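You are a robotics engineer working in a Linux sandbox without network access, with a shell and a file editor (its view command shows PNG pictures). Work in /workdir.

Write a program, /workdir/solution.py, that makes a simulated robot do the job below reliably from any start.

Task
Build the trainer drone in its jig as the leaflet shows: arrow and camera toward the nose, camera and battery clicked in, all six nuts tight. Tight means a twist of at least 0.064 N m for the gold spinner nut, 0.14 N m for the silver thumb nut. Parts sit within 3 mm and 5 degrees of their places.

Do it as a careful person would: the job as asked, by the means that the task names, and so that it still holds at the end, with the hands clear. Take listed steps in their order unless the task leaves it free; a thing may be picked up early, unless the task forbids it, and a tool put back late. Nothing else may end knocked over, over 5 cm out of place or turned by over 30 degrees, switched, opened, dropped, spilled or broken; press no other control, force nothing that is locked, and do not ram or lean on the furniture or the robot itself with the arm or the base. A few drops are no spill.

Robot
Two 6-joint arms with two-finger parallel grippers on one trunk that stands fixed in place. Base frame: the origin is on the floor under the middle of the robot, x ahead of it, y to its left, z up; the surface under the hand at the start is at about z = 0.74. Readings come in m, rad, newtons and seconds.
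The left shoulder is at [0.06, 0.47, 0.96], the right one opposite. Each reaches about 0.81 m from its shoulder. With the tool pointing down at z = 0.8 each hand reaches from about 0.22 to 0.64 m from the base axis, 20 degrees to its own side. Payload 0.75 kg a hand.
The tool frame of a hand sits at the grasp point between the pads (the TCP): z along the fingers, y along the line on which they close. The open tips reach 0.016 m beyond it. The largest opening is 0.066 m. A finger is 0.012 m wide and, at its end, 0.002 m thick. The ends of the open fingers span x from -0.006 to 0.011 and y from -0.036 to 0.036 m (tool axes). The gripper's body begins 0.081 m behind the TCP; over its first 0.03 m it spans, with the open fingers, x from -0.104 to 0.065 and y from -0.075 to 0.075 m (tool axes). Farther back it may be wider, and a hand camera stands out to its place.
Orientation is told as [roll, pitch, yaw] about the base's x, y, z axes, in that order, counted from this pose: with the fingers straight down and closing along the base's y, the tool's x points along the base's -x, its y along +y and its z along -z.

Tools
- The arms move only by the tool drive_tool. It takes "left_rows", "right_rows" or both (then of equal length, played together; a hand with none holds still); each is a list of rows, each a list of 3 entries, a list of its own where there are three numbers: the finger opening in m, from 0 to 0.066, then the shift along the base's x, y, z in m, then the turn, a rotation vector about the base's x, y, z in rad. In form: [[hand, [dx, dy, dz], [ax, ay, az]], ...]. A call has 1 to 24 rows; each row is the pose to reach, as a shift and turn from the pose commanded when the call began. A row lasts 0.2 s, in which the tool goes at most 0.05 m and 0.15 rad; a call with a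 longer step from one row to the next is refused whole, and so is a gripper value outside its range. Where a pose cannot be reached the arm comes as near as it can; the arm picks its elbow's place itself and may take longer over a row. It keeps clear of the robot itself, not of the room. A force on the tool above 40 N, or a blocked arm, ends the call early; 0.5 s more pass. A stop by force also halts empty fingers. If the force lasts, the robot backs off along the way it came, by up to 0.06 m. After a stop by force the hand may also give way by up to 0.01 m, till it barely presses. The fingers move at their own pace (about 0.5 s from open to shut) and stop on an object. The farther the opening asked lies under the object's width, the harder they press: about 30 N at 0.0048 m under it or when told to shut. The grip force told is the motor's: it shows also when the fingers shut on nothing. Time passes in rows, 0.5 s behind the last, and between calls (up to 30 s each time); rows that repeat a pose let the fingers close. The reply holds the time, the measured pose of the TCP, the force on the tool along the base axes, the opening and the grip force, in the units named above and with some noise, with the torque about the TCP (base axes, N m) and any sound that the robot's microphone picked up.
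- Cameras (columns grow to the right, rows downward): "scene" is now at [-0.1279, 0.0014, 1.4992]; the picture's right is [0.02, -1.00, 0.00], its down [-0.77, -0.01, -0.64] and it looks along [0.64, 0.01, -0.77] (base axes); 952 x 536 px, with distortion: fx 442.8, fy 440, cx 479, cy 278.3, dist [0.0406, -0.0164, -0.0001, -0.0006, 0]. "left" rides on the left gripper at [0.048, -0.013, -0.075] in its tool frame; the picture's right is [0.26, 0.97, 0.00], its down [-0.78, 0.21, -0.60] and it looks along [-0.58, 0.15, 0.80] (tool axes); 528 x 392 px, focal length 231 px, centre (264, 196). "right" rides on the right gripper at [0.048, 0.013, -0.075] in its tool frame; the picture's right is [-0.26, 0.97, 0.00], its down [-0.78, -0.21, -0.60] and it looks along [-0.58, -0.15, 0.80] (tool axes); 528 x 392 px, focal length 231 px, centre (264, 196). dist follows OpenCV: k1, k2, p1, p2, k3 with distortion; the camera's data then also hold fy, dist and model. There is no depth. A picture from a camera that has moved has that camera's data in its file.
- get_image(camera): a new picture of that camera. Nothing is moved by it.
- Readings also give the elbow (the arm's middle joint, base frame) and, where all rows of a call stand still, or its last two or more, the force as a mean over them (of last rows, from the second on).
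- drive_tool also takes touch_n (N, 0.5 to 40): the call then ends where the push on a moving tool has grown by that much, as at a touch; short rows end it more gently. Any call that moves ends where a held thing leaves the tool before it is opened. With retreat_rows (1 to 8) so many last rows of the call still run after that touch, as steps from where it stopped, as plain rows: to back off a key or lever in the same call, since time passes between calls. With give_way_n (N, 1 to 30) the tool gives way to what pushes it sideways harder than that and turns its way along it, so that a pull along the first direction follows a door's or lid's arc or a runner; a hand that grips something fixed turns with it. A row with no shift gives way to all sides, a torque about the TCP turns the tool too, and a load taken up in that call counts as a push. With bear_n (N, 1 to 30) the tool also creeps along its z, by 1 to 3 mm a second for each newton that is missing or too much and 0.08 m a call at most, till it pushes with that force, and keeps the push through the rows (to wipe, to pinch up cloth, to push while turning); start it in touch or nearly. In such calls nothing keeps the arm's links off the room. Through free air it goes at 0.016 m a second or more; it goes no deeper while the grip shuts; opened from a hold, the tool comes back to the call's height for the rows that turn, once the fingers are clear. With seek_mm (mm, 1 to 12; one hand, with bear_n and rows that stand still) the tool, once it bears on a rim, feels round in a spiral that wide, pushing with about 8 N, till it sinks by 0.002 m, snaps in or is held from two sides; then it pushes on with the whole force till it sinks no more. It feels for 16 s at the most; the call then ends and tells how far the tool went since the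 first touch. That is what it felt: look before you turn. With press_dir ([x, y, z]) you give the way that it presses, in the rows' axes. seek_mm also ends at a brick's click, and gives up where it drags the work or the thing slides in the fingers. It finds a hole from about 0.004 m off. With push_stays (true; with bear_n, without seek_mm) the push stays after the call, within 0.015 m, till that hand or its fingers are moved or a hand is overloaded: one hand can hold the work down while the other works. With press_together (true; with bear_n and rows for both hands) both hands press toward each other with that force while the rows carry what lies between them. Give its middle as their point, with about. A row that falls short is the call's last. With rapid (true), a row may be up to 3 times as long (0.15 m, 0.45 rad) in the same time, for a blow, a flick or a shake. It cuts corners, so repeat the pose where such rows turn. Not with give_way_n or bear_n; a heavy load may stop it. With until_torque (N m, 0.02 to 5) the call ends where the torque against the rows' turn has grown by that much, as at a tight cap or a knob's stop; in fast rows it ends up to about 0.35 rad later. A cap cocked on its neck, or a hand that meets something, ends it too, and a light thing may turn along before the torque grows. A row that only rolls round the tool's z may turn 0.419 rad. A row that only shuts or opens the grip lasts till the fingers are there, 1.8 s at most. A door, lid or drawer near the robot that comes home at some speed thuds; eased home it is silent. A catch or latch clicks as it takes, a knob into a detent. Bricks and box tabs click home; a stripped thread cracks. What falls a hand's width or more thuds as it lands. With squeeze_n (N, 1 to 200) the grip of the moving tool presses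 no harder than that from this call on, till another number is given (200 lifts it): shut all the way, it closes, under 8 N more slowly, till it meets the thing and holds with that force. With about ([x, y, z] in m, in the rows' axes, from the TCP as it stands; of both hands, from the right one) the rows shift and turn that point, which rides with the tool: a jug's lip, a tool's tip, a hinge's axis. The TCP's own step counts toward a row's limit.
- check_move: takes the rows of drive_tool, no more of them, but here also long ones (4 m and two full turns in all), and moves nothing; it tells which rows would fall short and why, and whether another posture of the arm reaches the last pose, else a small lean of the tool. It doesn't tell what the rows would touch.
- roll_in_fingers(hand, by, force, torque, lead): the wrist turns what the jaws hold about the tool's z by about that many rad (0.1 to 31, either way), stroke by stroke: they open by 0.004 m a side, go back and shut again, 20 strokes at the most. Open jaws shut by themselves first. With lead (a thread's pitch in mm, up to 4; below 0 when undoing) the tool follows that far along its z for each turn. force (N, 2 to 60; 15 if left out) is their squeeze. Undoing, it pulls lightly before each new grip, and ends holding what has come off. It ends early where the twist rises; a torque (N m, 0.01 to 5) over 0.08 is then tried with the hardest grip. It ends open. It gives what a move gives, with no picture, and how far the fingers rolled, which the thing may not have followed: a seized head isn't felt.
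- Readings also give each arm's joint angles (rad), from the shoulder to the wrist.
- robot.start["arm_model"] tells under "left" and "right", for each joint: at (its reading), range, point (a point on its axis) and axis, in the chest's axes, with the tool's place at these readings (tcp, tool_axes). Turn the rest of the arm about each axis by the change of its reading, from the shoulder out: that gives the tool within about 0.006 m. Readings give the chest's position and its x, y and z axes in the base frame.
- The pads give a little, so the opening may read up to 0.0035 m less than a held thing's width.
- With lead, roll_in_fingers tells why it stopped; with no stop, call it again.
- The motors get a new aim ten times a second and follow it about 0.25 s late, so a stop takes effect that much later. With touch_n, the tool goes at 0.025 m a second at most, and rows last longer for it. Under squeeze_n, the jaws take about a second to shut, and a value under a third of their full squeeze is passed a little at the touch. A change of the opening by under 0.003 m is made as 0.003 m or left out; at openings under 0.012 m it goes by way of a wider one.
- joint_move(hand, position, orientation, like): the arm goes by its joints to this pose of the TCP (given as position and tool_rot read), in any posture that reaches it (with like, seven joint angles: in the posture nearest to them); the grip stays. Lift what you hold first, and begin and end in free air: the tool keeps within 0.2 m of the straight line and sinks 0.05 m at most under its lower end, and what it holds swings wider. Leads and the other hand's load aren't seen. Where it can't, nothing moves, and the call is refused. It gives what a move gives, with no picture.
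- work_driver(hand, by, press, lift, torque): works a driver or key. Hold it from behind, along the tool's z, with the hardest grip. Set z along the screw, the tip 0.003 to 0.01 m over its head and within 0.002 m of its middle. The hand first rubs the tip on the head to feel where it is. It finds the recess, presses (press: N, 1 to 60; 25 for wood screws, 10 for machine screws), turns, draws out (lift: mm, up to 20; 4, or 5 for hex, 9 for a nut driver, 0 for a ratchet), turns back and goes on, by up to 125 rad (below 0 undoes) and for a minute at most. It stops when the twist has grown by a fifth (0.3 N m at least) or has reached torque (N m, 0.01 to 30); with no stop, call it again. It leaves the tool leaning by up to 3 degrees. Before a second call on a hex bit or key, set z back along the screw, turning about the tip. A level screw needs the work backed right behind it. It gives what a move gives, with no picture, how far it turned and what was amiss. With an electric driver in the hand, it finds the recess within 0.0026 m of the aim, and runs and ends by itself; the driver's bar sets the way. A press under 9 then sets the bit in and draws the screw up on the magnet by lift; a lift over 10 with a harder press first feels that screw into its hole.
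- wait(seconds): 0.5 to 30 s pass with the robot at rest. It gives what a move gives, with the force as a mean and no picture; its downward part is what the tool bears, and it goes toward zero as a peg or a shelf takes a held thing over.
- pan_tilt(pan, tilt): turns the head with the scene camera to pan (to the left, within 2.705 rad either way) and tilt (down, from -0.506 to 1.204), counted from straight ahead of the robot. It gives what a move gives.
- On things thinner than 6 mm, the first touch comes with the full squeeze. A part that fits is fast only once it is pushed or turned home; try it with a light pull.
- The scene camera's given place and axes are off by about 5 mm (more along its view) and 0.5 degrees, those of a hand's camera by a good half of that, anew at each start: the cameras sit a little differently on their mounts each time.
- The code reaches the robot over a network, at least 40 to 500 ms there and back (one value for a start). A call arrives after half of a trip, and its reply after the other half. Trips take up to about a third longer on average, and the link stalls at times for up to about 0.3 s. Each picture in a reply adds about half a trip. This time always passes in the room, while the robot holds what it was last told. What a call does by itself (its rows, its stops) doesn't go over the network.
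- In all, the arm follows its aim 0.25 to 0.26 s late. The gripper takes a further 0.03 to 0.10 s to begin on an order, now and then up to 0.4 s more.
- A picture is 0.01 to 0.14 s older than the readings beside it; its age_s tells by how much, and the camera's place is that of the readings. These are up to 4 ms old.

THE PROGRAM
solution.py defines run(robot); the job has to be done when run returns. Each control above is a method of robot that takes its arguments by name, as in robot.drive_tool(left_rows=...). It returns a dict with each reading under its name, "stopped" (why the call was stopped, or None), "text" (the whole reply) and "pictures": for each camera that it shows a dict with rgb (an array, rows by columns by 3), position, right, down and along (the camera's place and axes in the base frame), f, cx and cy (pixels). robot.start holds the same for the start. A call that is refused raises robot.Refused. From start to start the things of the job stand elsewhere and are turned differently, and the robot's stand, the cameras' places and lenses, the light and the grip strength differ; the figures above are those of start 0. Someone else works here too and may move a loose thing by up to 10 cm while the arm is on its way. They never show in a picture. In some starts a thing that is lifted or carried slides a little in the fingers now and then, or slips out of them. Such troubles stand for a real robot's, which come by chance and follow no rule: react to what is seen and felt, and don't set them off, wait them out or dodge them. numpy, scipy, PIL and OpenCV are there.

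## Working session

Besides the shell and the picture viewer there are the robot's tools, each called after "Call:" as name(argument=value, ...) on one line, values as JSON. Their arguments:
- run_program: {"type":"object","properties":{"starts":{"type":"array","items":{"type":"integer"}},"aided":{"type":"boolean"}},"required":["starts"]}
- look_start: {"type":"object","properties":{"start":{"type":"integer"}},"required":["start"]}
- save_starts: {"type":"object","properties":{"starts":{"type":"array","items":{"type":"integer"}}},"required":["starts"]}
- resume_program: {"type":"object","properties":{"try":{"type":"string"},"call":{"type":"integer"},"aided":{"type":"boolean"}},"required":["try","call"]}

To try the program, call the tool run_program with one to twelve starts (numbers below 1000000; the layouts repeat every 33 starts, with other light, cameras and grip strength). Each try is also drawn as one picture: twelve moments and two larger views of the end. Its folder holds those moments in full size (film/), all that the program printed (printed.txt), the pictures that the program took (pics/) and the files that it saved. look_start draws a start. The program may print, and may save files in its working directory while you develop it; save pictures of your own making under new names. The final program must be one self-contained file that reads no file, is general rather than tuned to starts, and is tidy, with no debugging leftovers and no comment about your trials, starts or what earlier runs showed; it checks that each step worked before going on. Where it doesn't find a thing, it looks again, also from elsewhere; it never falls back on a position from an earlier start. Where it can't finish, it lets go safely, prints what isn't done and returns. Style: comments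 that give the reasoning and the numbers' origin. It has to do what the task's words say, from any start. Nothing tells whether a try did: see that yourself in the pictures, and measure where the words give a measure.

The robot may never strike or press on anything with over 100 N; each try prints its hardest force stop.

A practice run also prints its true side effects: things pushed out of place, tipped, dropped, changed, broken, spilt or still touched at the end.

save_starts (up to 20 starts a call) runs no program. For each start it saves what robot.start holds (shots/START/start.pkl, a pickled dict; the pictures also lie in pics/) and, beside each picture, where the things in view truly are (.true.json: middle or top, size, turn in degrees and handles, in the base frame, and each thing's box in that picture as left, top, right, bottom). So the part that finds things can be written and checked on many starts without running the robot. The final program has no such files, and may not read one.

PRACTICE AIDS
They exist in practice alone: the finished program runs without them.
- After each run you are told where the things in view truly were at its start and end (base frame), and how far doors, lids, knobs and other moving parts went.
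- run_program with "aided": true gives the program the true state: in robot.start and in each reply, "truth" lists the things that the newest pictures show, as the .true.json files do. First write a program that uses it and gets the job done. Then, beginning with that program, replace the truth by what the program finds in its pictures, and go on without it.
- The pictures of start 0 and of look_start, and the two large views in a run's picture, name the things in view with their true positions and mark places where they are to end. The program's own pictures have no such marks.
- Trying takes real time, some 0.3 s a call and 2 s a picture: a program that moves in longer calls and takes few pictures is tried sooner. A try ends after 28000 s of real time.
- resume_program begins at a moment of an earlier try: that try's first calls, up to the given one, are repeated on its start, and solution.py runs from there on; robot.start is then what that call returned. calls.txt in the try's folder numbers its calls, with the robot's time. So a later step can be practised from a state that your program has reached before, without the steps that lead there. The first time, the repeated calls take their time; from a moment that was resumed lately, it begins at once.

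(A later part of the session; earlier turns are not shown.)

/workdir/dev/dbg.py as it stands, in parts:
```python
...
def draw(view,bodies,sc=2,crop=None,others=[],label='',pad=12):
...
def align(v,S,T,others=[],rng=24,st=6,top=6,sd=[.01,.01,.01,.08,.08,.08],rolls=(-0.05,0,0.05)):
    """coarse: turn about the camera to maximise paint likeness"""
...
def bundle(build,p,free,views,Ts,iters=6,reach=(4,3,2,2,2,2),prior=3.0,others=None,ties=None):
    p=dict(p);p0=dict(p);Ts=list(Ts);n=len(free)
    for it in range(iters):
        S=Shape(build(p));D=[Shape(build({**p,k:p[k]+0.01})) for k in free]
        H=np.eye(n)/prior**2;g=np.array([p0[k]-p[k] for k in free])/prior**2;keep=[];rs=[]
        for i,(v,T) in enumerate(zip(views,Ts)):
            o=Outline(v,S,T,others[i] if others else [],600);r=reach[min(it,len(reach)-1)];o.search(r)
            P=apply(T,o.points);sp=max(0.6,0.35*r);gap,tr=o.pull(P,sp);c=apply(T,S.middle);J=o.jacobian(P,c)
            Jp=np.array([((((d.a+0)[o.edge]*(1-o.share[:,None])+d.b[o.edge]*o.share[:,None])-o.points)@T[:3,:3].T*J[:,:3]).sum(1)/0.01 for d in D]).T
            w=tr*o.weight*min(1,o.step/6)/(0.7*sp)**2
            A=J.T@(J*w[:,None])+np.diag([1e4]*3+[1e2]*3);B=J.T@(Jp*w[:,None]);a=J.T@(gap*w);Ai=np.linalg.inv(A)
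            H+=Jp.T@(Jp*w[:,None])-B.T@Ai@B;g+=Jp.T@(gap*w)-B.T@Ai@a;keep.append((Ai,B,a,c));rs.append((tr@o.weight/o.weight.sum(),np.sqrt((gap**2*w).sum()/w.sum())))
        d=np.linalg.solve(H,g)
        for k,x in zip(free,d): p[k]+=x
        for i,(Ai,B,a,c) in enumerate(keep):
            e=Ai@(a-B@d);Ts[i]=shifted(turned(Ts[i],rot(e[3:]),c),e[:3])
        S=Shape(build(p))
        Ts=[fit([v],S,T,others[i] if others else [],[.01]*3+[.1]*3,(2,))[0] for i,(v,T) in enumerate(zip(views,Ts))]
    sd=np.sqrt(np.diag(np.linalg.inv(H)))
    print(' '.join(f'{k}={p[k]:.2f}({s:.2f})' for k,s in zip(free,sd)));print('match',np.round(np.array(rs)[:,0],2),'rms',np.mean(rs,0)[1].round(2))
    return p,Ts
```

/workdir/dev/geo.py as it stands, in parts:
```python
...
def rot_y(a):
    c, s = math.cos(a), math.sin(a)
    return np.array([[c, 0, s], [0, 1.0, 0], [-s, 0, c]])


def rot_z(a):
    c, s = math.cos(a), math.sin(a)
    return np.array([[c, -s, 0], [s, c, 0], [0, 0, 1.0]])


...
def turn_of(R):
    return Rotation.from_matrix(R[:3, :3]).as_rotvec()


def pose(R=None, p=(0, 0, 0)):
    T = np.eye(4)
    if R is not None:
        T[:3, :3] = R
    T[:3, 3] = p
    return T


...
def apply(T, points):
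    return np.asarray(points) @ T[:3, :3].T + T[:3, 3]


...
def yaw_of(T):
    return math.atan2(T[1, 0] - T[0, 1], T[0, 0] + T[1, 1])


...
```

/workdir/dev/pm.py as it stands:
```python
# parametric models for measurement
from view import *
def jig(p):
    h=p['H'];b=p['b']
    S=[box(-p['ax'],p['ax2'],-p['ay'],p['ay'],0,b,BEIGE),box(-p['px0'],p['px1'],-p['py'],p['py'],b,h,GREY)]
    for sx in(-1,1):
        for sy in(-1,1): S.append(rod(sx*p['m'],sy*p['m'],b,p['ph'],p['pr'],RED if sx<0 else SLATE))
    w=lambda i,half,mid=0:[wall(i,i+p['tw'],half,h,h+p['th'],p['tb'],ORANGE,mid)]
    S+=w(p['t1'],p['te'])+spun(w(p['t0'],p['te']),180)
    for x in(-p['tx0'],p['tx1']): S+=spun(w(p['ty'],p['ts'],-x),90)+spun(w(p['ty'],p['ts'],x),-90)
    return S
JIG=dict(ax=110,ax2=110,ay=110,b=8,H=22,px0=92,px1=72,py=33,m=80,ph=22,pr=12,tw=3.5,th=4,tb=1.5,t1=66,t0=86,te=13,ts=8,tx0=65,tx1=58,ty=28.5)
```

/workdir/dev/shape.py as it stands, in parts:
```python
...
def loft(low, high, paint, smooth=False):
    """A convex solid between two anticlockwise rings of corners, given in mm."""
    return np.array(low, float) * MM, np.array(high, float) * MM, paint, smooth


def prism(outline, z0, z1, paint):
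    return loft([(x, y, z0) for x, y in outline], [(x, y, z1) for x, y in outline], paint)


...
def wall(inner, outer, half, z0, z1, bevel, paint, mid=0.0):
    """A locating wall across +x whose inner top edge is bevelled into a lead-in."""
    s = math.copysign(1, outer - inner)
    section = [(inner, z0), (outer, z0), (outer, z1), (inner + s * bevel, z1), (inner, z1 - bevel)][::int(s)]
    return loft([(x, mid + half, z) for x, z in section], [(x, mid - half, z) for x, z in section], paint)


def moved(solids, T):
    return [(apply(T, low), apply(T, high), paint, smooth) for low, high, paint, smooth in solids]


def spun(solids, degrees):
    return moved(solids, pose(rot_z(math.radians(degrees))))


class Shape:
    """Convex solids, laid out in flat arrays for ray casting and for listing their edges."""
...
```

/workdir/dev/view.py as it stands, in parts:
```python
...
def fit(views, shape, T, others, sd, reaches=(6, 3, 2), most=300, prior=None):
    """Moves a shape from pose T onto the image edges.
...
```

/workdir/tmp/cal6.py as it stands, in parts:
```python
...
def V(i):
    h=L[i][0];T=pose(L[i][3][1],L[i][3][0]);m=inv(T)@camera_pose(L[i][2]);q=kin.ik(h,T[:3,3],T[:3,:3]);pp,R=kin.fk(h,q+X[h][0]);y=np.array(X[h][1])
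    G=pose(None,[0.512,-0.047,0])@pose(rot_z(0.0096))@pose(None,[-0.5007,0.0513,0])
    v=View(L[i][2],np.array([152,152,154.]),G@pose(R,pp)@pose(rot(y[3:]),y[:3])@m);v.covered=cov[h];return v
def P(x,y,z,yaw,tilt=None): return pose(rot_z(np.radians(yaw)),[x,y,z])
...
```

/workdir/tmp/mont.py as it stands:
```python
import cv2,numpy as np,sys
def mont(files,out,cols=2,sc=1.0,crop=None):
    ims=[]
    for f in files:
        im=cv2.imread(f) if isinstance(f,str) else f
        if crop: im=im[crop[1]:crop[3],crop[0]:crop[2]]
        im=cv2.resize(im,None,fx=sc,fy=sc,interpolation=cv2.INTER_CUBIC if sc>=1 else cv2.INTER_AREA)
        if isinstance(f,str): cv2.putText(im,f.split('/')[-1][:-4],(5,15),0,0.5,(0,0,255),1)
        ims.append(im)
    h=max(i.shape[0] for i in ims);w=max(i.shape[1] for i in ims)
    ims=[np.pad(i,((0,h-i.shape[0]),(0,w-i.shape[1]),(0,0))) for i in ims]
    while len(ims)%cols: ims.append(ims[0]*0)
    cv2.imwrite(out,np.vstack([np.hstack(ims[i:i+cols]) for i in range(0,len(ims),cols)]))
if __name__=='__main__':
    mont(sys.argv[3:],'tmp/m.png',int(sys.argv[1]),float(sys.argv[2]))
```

View /workdir/tmp/m.png

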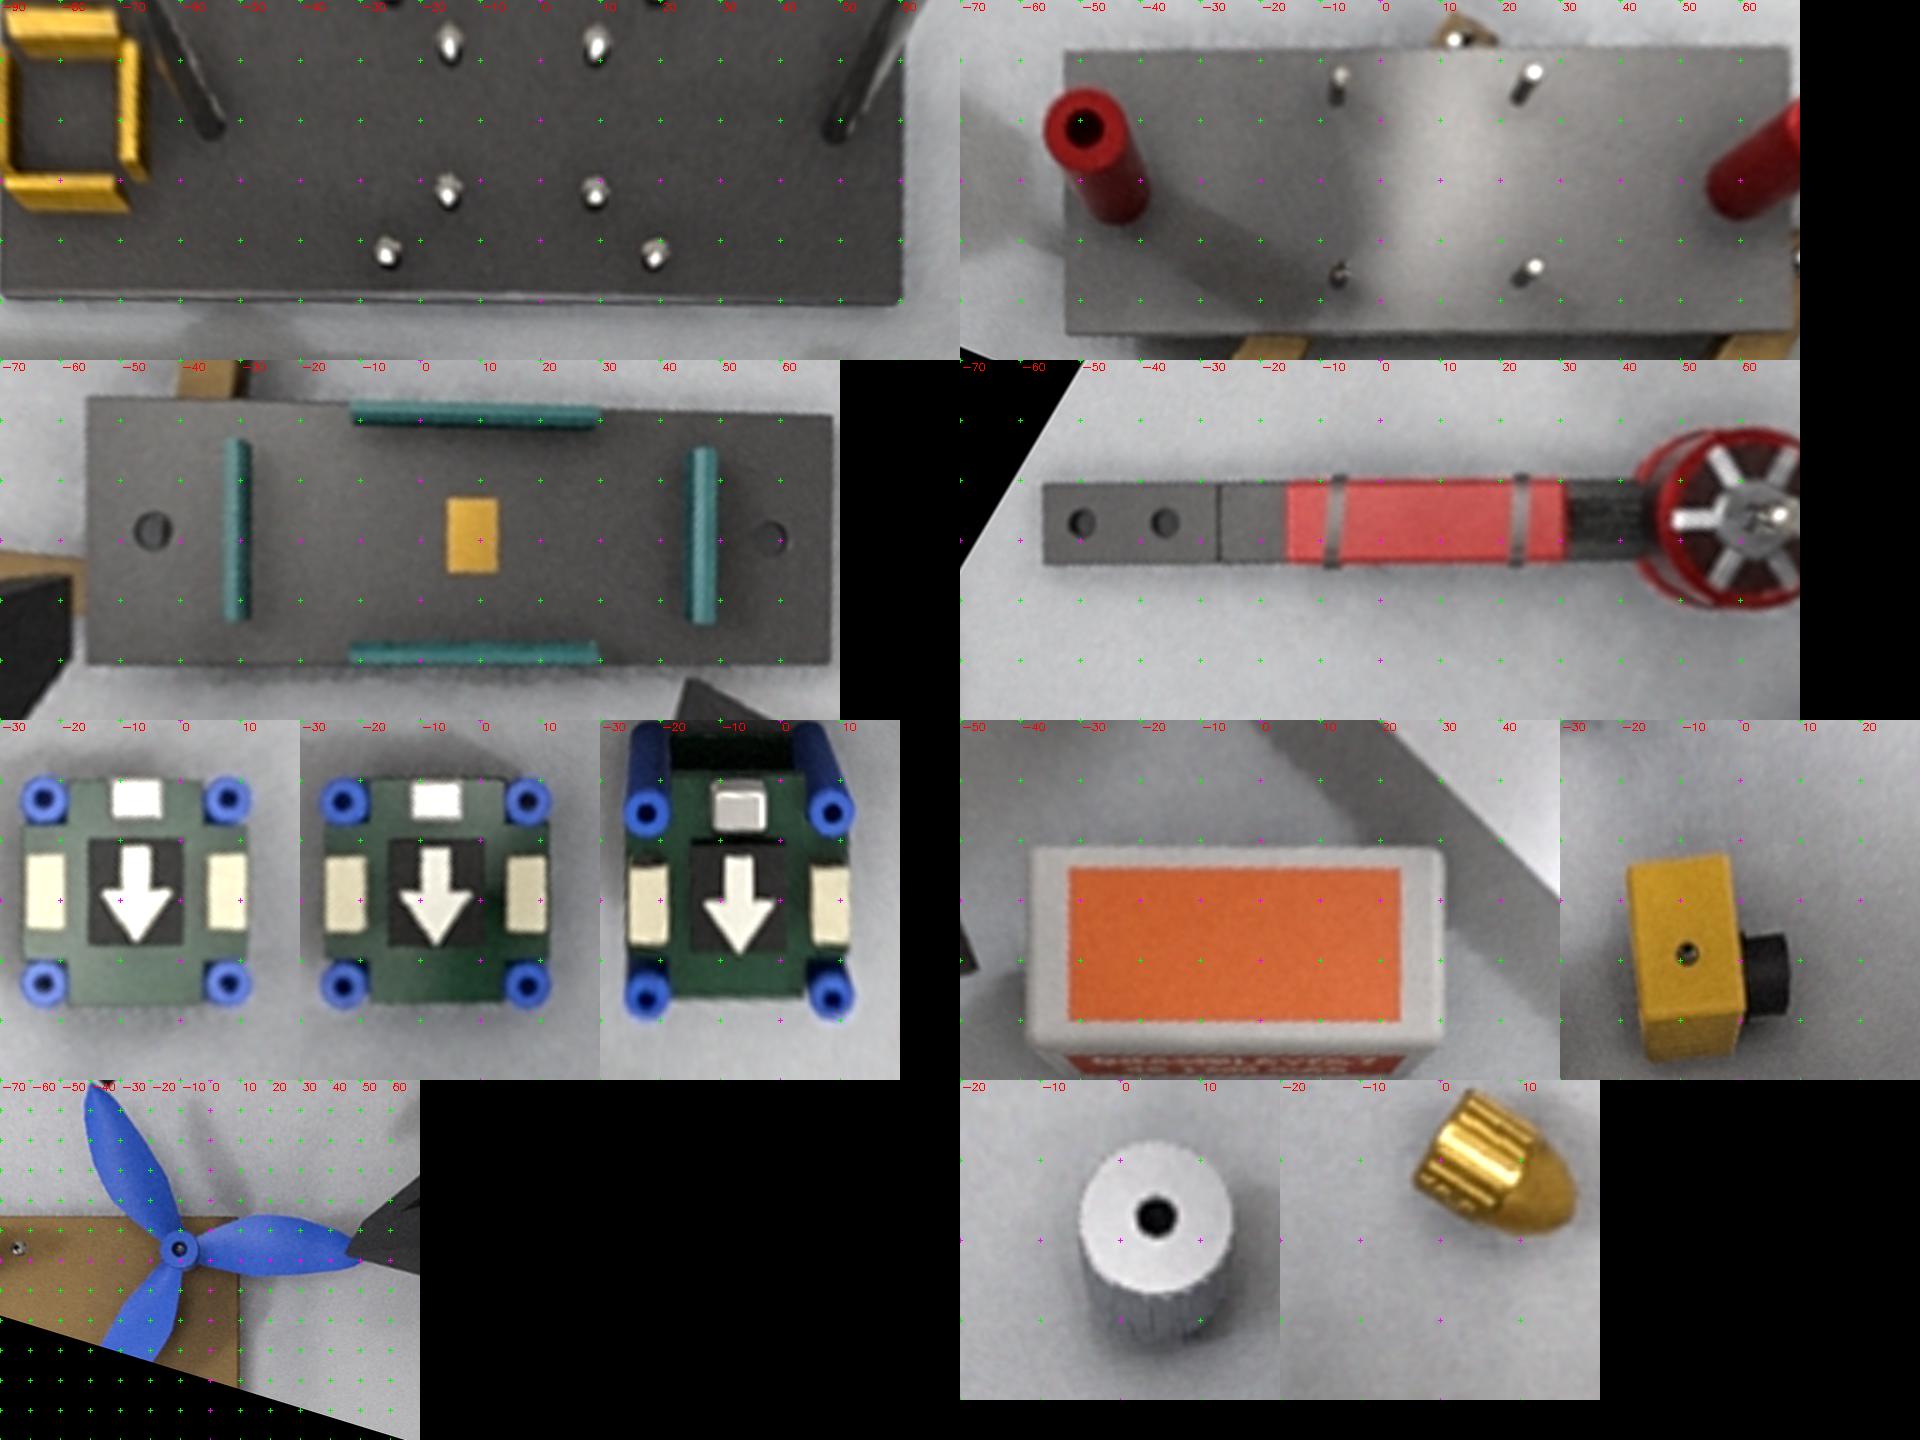

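```bash
cd /workdir; cat >> dev/pm.py <<'E'
def disc(x,y,z,r,paint): return rod(x,y,z,z+0.02,r,paint)
def bottom(p):
    t=p['t'];S=[box(-p['x0'],64,-p['w'],p['w'],0,t,CARBON)]
    for s in(-1,1): S+=[rod(s*p['sx']+p['o'],0,t,p['sh'],p['sr'],STEEL,sides=12)]
    for a in(45,135,225,315):
        for r in(p['r1'],p['r2']): S+=moved(spun([rod(r,0,t,p['ph'],p['pr'],STEEL,sides=12),rod(r,0,p['ph'],p['ph2'],p['pr'],STEEL,p['pr2'],12)],a),pose(None,[p['o']*MM,0,0]))
    W=[]
    for a in(0,180): W+=spun([wall(p['cx'],p['cx']+p['tw'],p['cl'],t,p['ch'],p['tb'],YELLOW)],a)+spun([wall(p['cy'],p['cy']+p['tw'],p['cs'],t,p['ch'],p['tb'],YELLOW)],a+90)
    return S+moved(W,pose(None,[-p['c']*MM,0,0]))
BOTTOM=dict(t=2.5,x0=88,w=28,sx=52,o=0,sh=54,sr=2.5,r1=17,r2=31.5,ph=6,ph2=8,pr=2,pr2=1,cx=8.5,cy=11.5,tw=3,cl=11,cs=8.5,ch=8,tb=1.5,c=75)
def clamp(p):
    t=p['t'];S=[box(-61,61,-p['w'],p['w'],0,t,CLAMP)]
    for s in(-1,1):
        S+=[rod(s*p['sx'],0,t,p['h'],p['r'],RED),disc(s*p['sx'],0,p['h'],p['hr'],BLACK)]
        for u in(-1,1): S.append(rod(s*p['px'],u*p['px'],t,p['ph'],p['pr'],STEEL,sides=8))
    return S
CLAMPP=dict(t=2,w=24,sx=52,h=31,r=5.5,hr=2.9,px=15.25,ph=10,pr=1.4)
def bplate(p):
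    t=p['t'];S=[box(-63,63,-p['w'],p['w'],0,t,CARBON),box(-p['lx'],p['lx'],-p['ly'],p['ly'],t,t+p['lz'],YELLOW)]
    for a in(0,180): S+=spun([disc(p['sx'],0,t,p['hr'],UNKNOWN),wall(p['cx'],p['cx']+p['tw'],p['cl'],t,p['ch'],p['tb'],TEAL)],a)+spun([wall(p['cy'],p['cy']+p['tw'],p['cs'],t,p['ch'],p['tb'],TEAL)],a+90)
    return S
BPLATE=dict(t=2,w=22,lx=4,ly=6,lz=0.3,sx=52,hr=3,cx=36.5,cy=18,tw=3.5,cl=14,cs=20,ch=10,tb=1.5)
def arm(p,col=RED):
    t=p['t'];m=p['m'];S=[box(p['x0'],m-8,-p['w'],p['w'],0,t,CARBON),disc(17.5,0,t,p['hr'],BLACK),disc(p['r2'],0,t,p['hr'],BLACK),
      box(p['e0'],p['e1'],-p['ew'],p['ew'],p['ez'],p['eh'],col),rod(m,0,0,t,p['padr'],CARBON),rod(m,0,t,p['z1'],p['ra'],col),rod(m,0,p['z1'],p['z2'],p['rb'],BLACK),rod(m,0,p['z2'],p['z3'],p['rc'],col),
      disc(m,0,p['z3'],p['ri'],UNKNOWN),rod(m,0,p['z3'],p['z3']+0.5,p['rh'],SILVER),rod(m,0,p['z3'],p['z4'],p['sr'],STEEL,sides=12)]
    return S
ARM=dict(t=5,m=123,x0=11,w=7,hr=2.3,r2=31.5,e0=52,e1=97,ew=7,ez=4,eh=10,padr=15,z1=8,ra=14,z2=20,rb=13.5,z3=23,rc=14,ri=11.5,rh=5,z4=40,sr=2.5)
def board(p):
    h=p['h'];S=[box(-p['w'],p['w'],-p['w'],p['w'],p['z0'],h,GREEN),box(-p['c'],p['c'],-p['c'],p['c'],h,p['ch'],BLACK),box(p['u0'],p['u1'],-p['uw'],p['uw'],h,p['uh'],WHITE),
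      box(-p['a1'],p['a0'],-p['aw'],p['aw'],p['ch'],p['ch']+.05,WHITE),prism([(-p['a2'],0),(-p['a1'],-p['ah']),(-p['a1'],p['ah'])],p['ch'],p['ch']+.05,WHITE)]
    for s in(-1,1):
        S.append(box(-p['kx'],p['kx'],s*p['k0'],s*p['k1'],h,p['kh'],CREAM))
        for u in(-1,1): S+=[rod(s*15.25,u*15.25,0,p['gh'],p['gr'],BLUE),disc(s*15.25,u*15.25,p['gh'],p['hr'],BLACK)]
    return S
BOARD=dict(h=13,w=18.5,z0=2,c=8,ch=14.5,u0=12,u1=18,uw=4,uh=16,a1=0,a0=7.5,aw=2.3,a2=8,ah=6,kx=6,k0=11.5,k1=18,kh=16,gh=15,gr=3.8,hr=1.8)
def battery(p):
    a,b,h,e=36,p['w'],p['h'],p['e']
    sec=[(-b+e,0),(b-e,0),(b,e),(b,h-e),(b-e,h),(-b+e,h),(-b,h-e),(-b,e)]
    return [loft([(-a,y,z) for y,z in sec],[(a,y,z) for y,z in sec],GREY),box(-p['lx'],p['lx'],-p['ly'],p['ly'],h,h+.05,ORANGE),box(-p['sx'],p['sx'],-b-.05,b+.05,p['s0'],p['s1'],ORANGE)]
BATT=dict(w=17.5,h=32,e=1,lx=28.5,ly=13,sx=29,s0=7,s1=25)
def camera(p):
    L=moved([rod(0,0,p['d'],p['l'],p['r'],BLACK)],pose(rot_y(-math.pi/2),[0,0,p['lz']*MM]))
    return [box(-p['d'],p['d'],-11,11,0,p['h'],YELLOW),disc(p['sx'],0,p['h'],p['sr'],UNKNOWN)]+L
CAMERA=dict(d=8.3,h=22,l=17,r=7,lz=12,sx=0,sr=2)
def thumb(p): return [rod(0,0,0,p['h'],10,SILVER),disc(0,0,p['h'],p['hr'],BLACK)]
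THUMB=dict(h=13,hr=2.6)
def gold(p): return [rod(0,0,0,p['h1'],7,GOLD),rod(0,0,p['h1'],p['h2'],p['r1'],GOLD,p['r2']),rod(0,0,p['h2'],p['h3'],p['r2'],GOLD,p['r3']),rod(0,0,p['h3'],p['h4'],p['r3'],GOLD,p['r4'])]
GOLDP=dict(h1=10.5,r1=6.6,h2=14,r2=5.8,h3=18,r3=3.8,h4=20.5,r4=1.2)
def prop(p,col=BLUE,s=1):
    xs=[6,14,24,34,46,56,63.5];o=[(x,-p[f'a{i}'],p[f'za{i}']) for i,x in enumerate(xs)];u=[(x,p[f'b{i}'],p[f'zb{i}']) for i,x in enumerate(xs)]
    B=[]
    for i in range(len(xs)-1):
        ring=np.array([o[i],o[i+1],u[i+1],u[i]]);B.append(loft(ring-[0,0,.3],ring+[0,0,.3],col))
    return [rod(0,0,0,7,p['r'],col),disc(0,0,7,p['hr'],UNKNOWN)]+B+spun(B,120)+spun(B,240)
PROP=dict(r=6.5,hr=2.8,**{f'a{i}':w for i,w in enumerate([3,6.5,8.5,9,7.5,4.5,0.8])},**{f'b{i}':w for i,w in enumerate([3,7.5,10.5,11,8.5,4.5,0.8])},**{f'z{c}{i}':3.5 for i in range(7) for c in 'ab'})
E
sed -i 's/G=pose(None,\[0.512,-0.047,0\])/G=pose(None,[0.504,-0.05,0])/' tmp/cal6.py
cat > tmp/t10.py <<'E'
from cal6 import *
from pm import *
jobs={'bottom':(bottom,BOTTOM,range(45,55),P(0.665,-0.165,0.74,-86)@pose(None,[0.012,0,0]),['x0']),
'clamp':(clamp,CLAMPP,range(55,63),P(0.533,-0.26,0.75,32),[]),
'bplate':(bplate,BPLATE,range(63,71),P(0.642,-0.459,0.746,6)@pose(rot_y(0.087)),['lz']),
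'arm':(arm,ARM,range(71,79),P(0.364,-0.246,0.74,-1)@pose(None,[-0.0755,0,0]),['x0']),
'board':(board,BOARD,range(93,101),P(0.345,-0.029,0.74,-56),[]),
'battery':(battery,BATT,range(85,93),P(0.323,-0.381,0.74,135),['h']),
'camera':(camera,CAMERA,range(101,109),P(0.354,0.054,0.74,-23)@pose(None,[0.004,0,0]),[]),
'thumb':(thumb,THUMB,range(109,114),P(0.523,0.429,0.74,0),[]),
'gold':(gold,GOLDP,range(114,120),P(0.351,0.125,0.747,-32)@pose(rot_y(np.pi/2)),[]),
'prop':(prop,PROP,range(120,126),P(0.576,0.329,0.76,0)@pose(None,[-0.005,0,0]),[])}
ims=[]
for name in sys.argv[1:]:
    b,p,I,T0,fix=jobs[name];S=Shape(b(p));Vs=[V(i) for i in I]
    Ts=[align(v,S,T0,rng=16,st=4,sd=[.005,.005,.005,.03,.03,.05],rolls=(0,))[0] for v in Vs]
    print('==',name)
    p,Ts=bundle(b,p,[k for k in p if k not in fix],Vs,Ts,8,(4,4,3,3,2),prior=1.5);S=Shape(b(p))
    print(np.median([T[:3,3] for T in Ts],0),np.std([T[:3,3] for T in Ts],0))
    ims+=[draw(v,[(S,T)],470,'auto',label=name) for v,T in list(zip(Vs,Ts))[:4]]
mont(ims,'tmp/m.png',4)
E
python3 tmp/t10.py bottom clamp bplate arm
```

```text
== bottom
t=1.77(0.06) w=28.02(0.04) sx=52.28(0.04) o=-0.20(0.05) sh=52.54(0.14) sr=2.35(0.02) r1=17.12(0.04) r2=31.10(0.04) ph=5.00(0.13) ph2=6.05(0.09) pr=1.33(0.03) pr2=1.64(0.03) cx=9.44(0.06) cy=11.49(0.06) tw=2.22(0.06) cl=8.90(0.08) cs=8.43(0.08) ch=7.13(0.09) tb=-0.15(0.07) c=74.54(0.07)
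match [0.75 0.74 0.76 0.75 0.76 0.76 0.73 0.74 0.75 0.73] rms 0.34
[ 0.666  -0.1764  0.7395] [0.0003 0.0003 0.0002]
== clamp
t=0.07(0.10) w=23.90(0.02) sx=52.06(0.05) h=28.13(0.15) r=5.69(0.02) hr=2.57(0.04) px=15.30(0.03) ph=9.44(0.21) pr=1.18(0.03)
match [0.78 0.76 0.76 0.8  0.77 0.79 0.78 0.73] rms 0.32
[ 0.5325 -0.2602  0.7513] [0.0001 0.0005 0.0002]
== bplate
t=2.76(0.09) w=21.93(0.03) lx=4.18(0.05) ly=6.13(0.07) sx=52.28(0.07) hr=2.99(0.04) cx=36.51(0.04) cy=17.97(0.03) tw=3.11(0.03) cl=14.37(0.06) cs=20.02(0.06) ch=9.76(0.09) tb=1.07(0.05)
match [0.71 0.67 0.7  0.7  0.68 0.7  0.64 0.69] rms 0.29
[ 0.6422 -0.4605  0.7454] [0.0004 0.0005 0.0003]
== arm
t=1.44(0.39) m=122.59(0.85) w=6.91(0.06) hr=2.19(0.05) r2=31.35(0.17) e0=52.42(0.32) e1=96.55(0.64) ew=6.74(0.06) ez=1.83(0.81) eh=8.68(0.49) padr=14.91(0.18) z1=5.94(0.53) ra=14.90(0.14) z2=20.05(0.48) rb=13.38(0.13) z3=22.12(0.45) rc=13.42(0.13) ri=11.27(0.11) rh=5.58(0.07) z4=38.82(0.59) sr=2.09(0.06)
match [0.68 0.69 0.68 0.77 0.67 0.66 0.66 0.68] rms 0.34
[ 0.2889 -0.2452  0.7451] [0.0006 0.0003 0.001 ]
```

View /workdir/tmp/m.png

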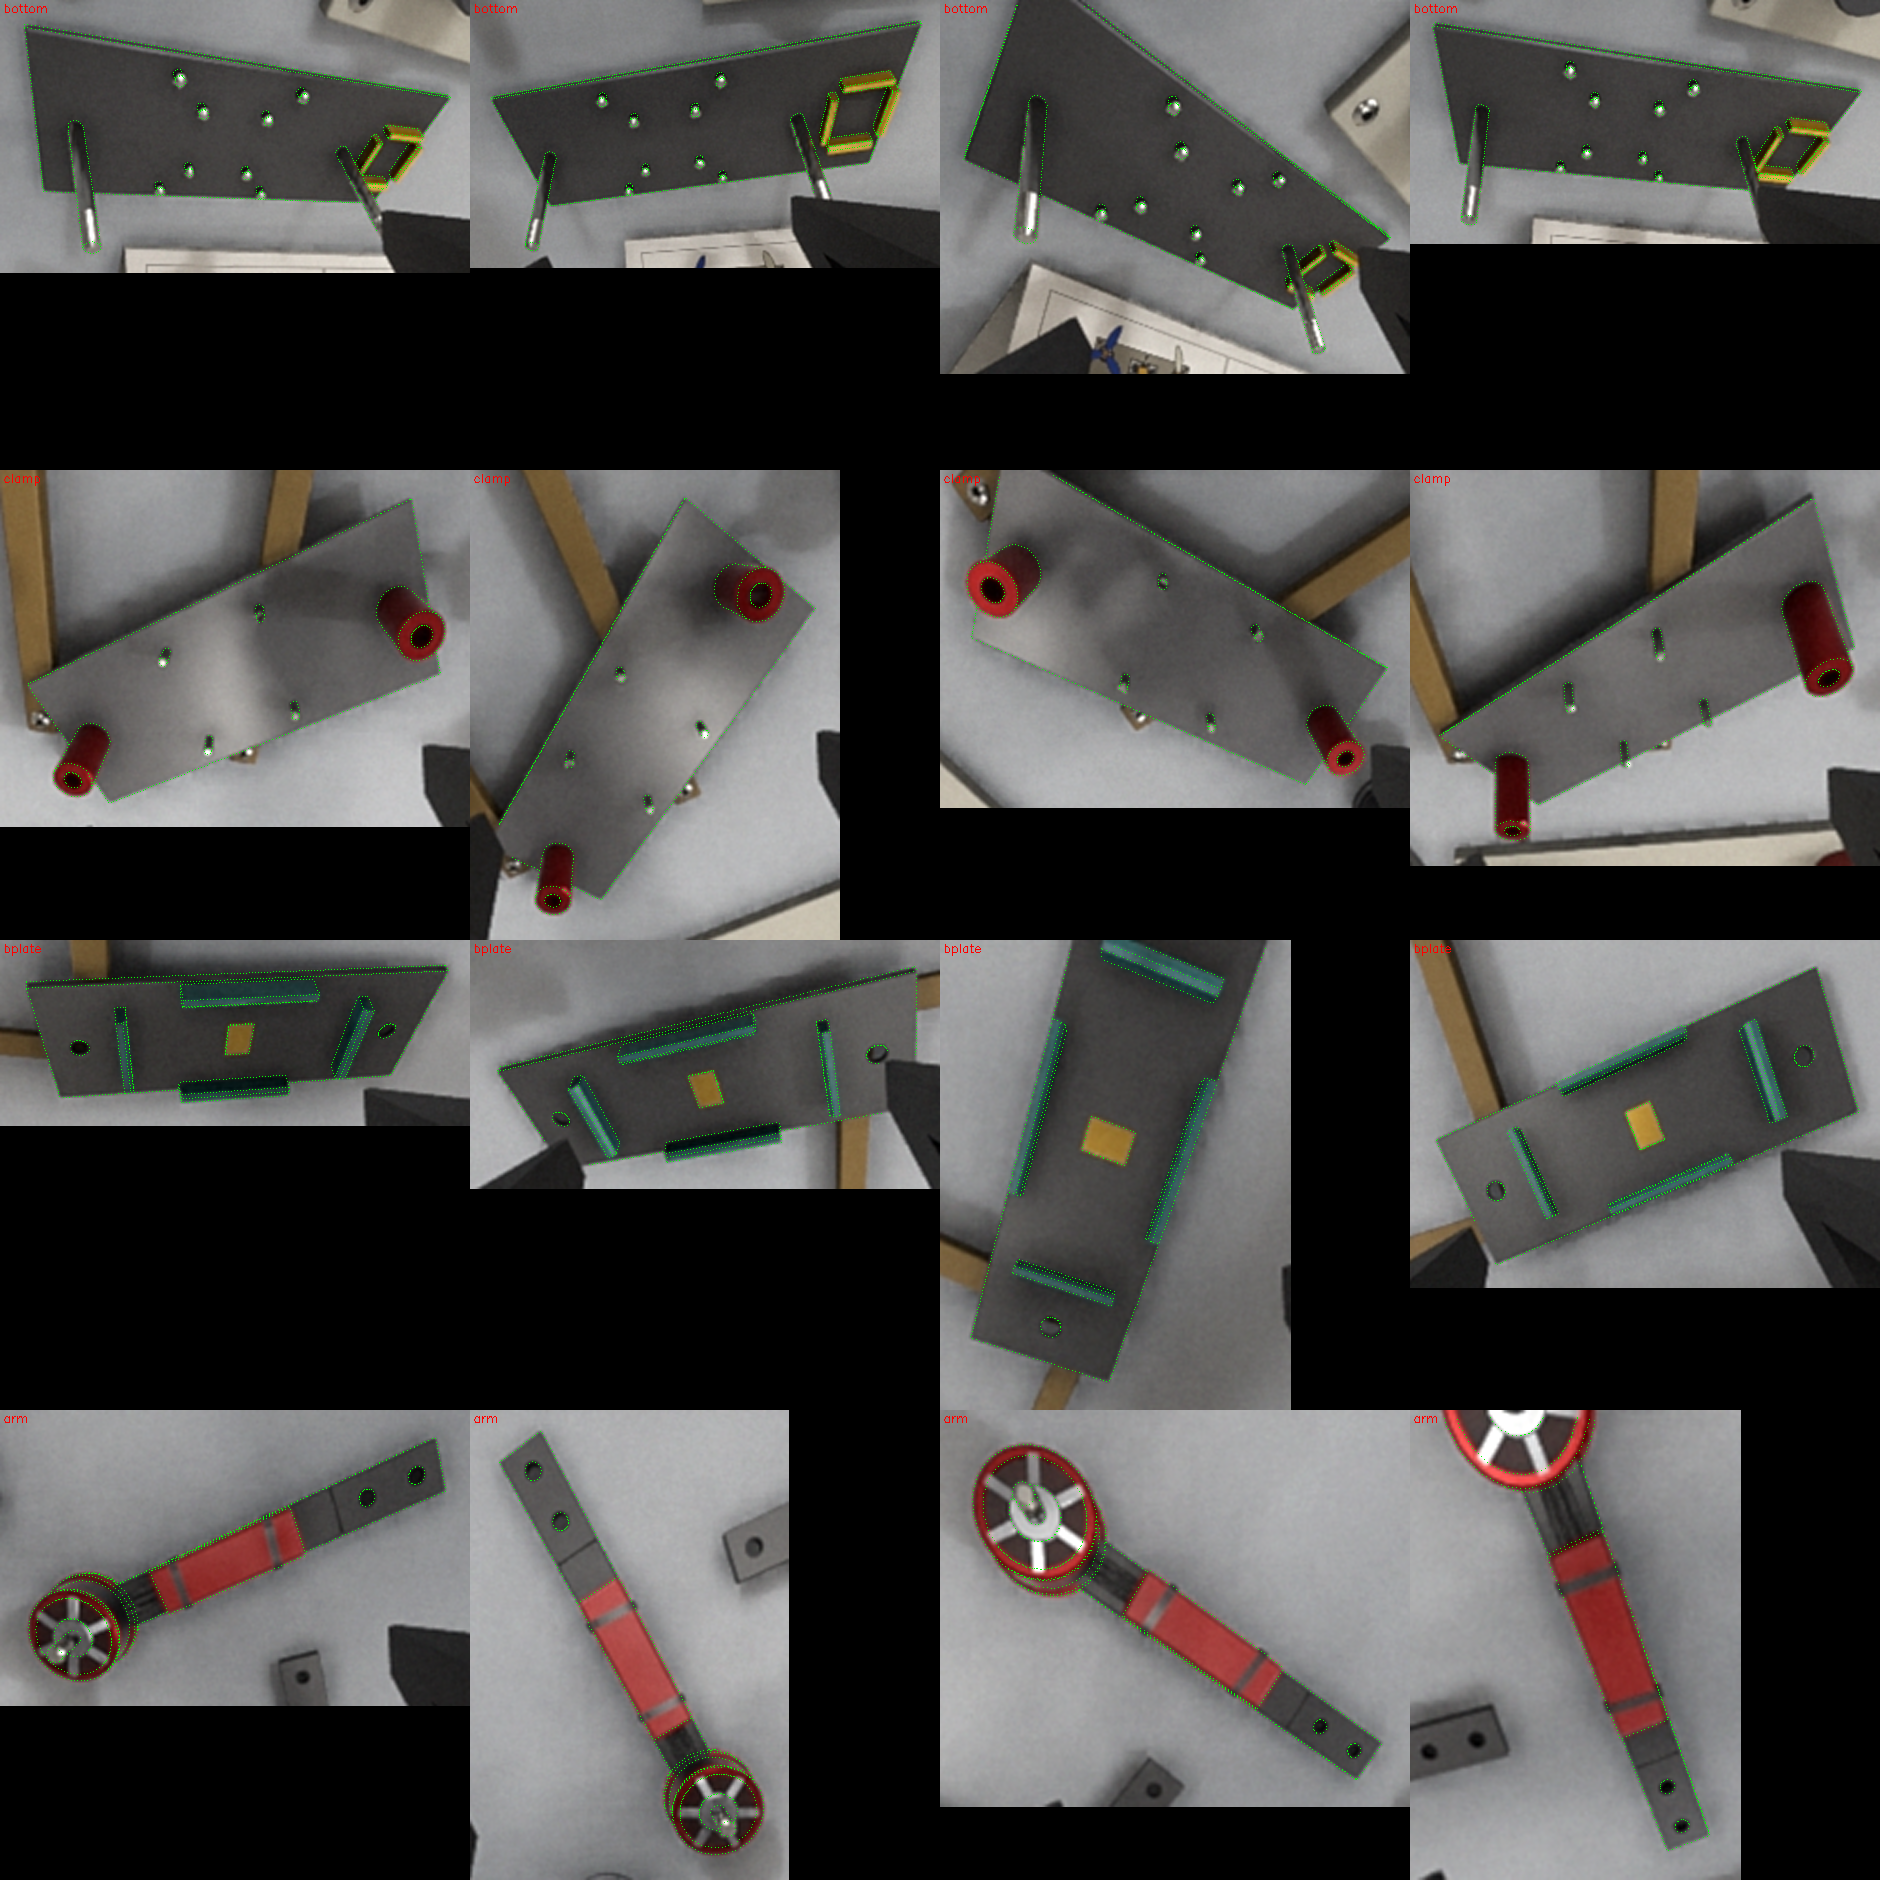

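```bash
cd /workdir; python3 - <<'E'
s=open('dev/dbg.py').read()
s=s.replace("a=J.T@(gap*w);Ai","a=J.T@(gap*w)\n            if ties is not None:\n                Tm=pose(rot_z(np.median([yaw_of(t@inv(Ts[0])) for t in Ts])+yaw_of(Ts[0])),[*np.median([t[:2,3] for t in Ts],0),ties]);K=np.diag(1/np.array([.0005]*3+[.005,.005,.02])**2);A=A+K;a=a+K@np.r_[apply(Tm,S.middle)-c,turn_of(Tm@inv(T))]\n            Ai")
s=s.replace("        Ts=[fit([v],S,T,others[i]","        if ties is None: Ts=[fit([v],S,T,others[i]")
open('dev/dbg.py','w').write(s)
s=open('tmp/t10.py').read()
s=s.replace("prior=1.5)","prior=1.5,ties={'bottom':.7395,'clamp':.7495,'bplate':None,'gold':None,'prop':.7595}.get(name,.7395))").replace("470,'auto'","300,'auto'").replace("[:4]]","[:3]]").replace("'tmp/m.png',4","'tmp/m.png',6").replace("['x0']),\n'board'","['x0','t']),\n'board'").replace("32),[])","32),['t'])")
open('tmp/t10.py','w').write(s)
E
python3 tmp/t10.py arm clamp board battery camera thumb gold prop
```

```text
== arm
m=123.72(0.15) w=6.91(0.02) hr=2.21(0.04) r2=31.51(0.10) e0=52.62(0.12) e1=97.33(0.15) ew=6.81(0.04) ez=3.40(0.86) eh=11.15(0.37) padr=15.12(0.09) z1=7.01(0.44) ra=15.22(0.06) z2=22.46(0.33) rb=13.43(0.07) z3=24.64(0.27) rc=13.52(0.05) ri=11.35(0.04) rh=5.61(0.04) z4=41.33(0.40) sr=2.13(0.06)
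match [0.67 0.69 0.67 0.77 0.66 0.66 0.66 0.67] rms 0.36
[ 0.2884 -0.2451  0.7396] [0.0002 0.0002 0.0004]
== clamp
w=23.78(0.02) sx=52.09(0.04) h=30.04(0.11) r=5.69(0.02) hr=2.57(0.04) px=15.32(0.03) ph=11.23(0.20) pr=1.20(0.03)
match [0.76 0.76 0.75 0.73 0.77 0.76 0.76 0.73] rms 0.36
[ 0.5325 -0.2603  0.7495] [0.0001 0.0005 0.0003]
== board
h=14.38(0.17) w=18.56(0.04) z0=2.90(0.20) c=8.44(0.04) ch=15.66(0.17) u0=12.34(0.09) u1=18.58(0.09) uw=4.01(0.06) uh=16.24(0.23) a1=-0.37(0.07) a0=7.56(0.10) aw=2.35(0.05) a2=8.59(0.17) ah=6.30(0.13) kx=6.06(0.05) k0=12.00(0.05) k1=18.03(0.06) kh=16.36(0.19) gh=16.26(0.17) gr=3.66(0.03) hr=1.41(0.04)
match [0.62 0.65 0.59 0.59 0.66 0.62 0.67 0.64] rms 0.37
[ 0.3438 -0.0288  0.7396] [0.0003 0.0002 0.0003]
== battery
w=16.98(0.03) e=0.21(0.04) lx=28.35(0.04) ly=13.02(0.03) sx=30.65(0.09) s0=8.34(0.11) s1=26.33(0.10)
match [0.61 0.73 0.72 0.66 0.75 0.72 0.62 0.33] rms 0.41
[ 0.3228 -0.3809  0.7371] [0.0016 0.0012 0.0003]
== camera
d=8.66(0.04) h=21.36(0.17) l=17.70(0.09) r=6.58(0.08) lz=11.50(0.21) sx=0.24(0.13) sr=1.12(0.09)
match [0.58 0.58 0.46 0.56 0.59 0.55 0.54 0.57] rms 0.48
[0.3568 0.0543 0.7396] [0.0004 0.0009 0.0007]
== thumb
h=9.53(0.17) hr=2.50(0.07)
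match [0.74 0.79 0.72 0.31 0.8 ] rms 0.46
[0.5194 0.4312 0.739 ] [0.0017 0.0004 0.0008]
== gold
h1=9.89(0.18) r1=6.72(0.23) h2=14.07(0.26) r2=5.96(0.19) h3=18.83(0.28) r3=3.07(0.27) h4=19.84(0.35) r4=0.68(0.87)
match [0.67 0.67 0.7  0.71 0.63 0.67] rms 0.32
[0.3465 0.1303 0.7427] [0.0016 0.0009 0.0009]
== prop
r=6.28(0.04) hr=2.54(0.05) a0=4.24(0.09) a1=5.95(0.09) a2=8.09(0.12) a3=7.96(0.15) a4=7.06(0.21) a5=5.82(0.25) a6=2.04(0.30) b0=4.45(0.09) b1=7.90(0.10) b2=11.33(0.13) b3=11.37(0.15) b4=8.78(0.20) b5=4.93(0.25) b6=-1.35(0.33) za0=1.85(0.28) zb0=6.07(0.24) za1=1.28(0.21) zb1=6.64(0.19) za2=1.40(0.19) zb2=7.02(0.18) za3=2.08(0.17) zb3=6.78(0.16) za4=3.10(0.17) zb4=6.04(0.17) za5=4.04(0.18) zb5=5.60(0.19) za6=4.89(0.26) zb6=4.83(0.29)
match [0.61 0.64 0.64 0.64 0.63 0.56] rms 0.31
[0.5684 0.3289 0.7593] [0.0002 0.0006 0.0003]
```

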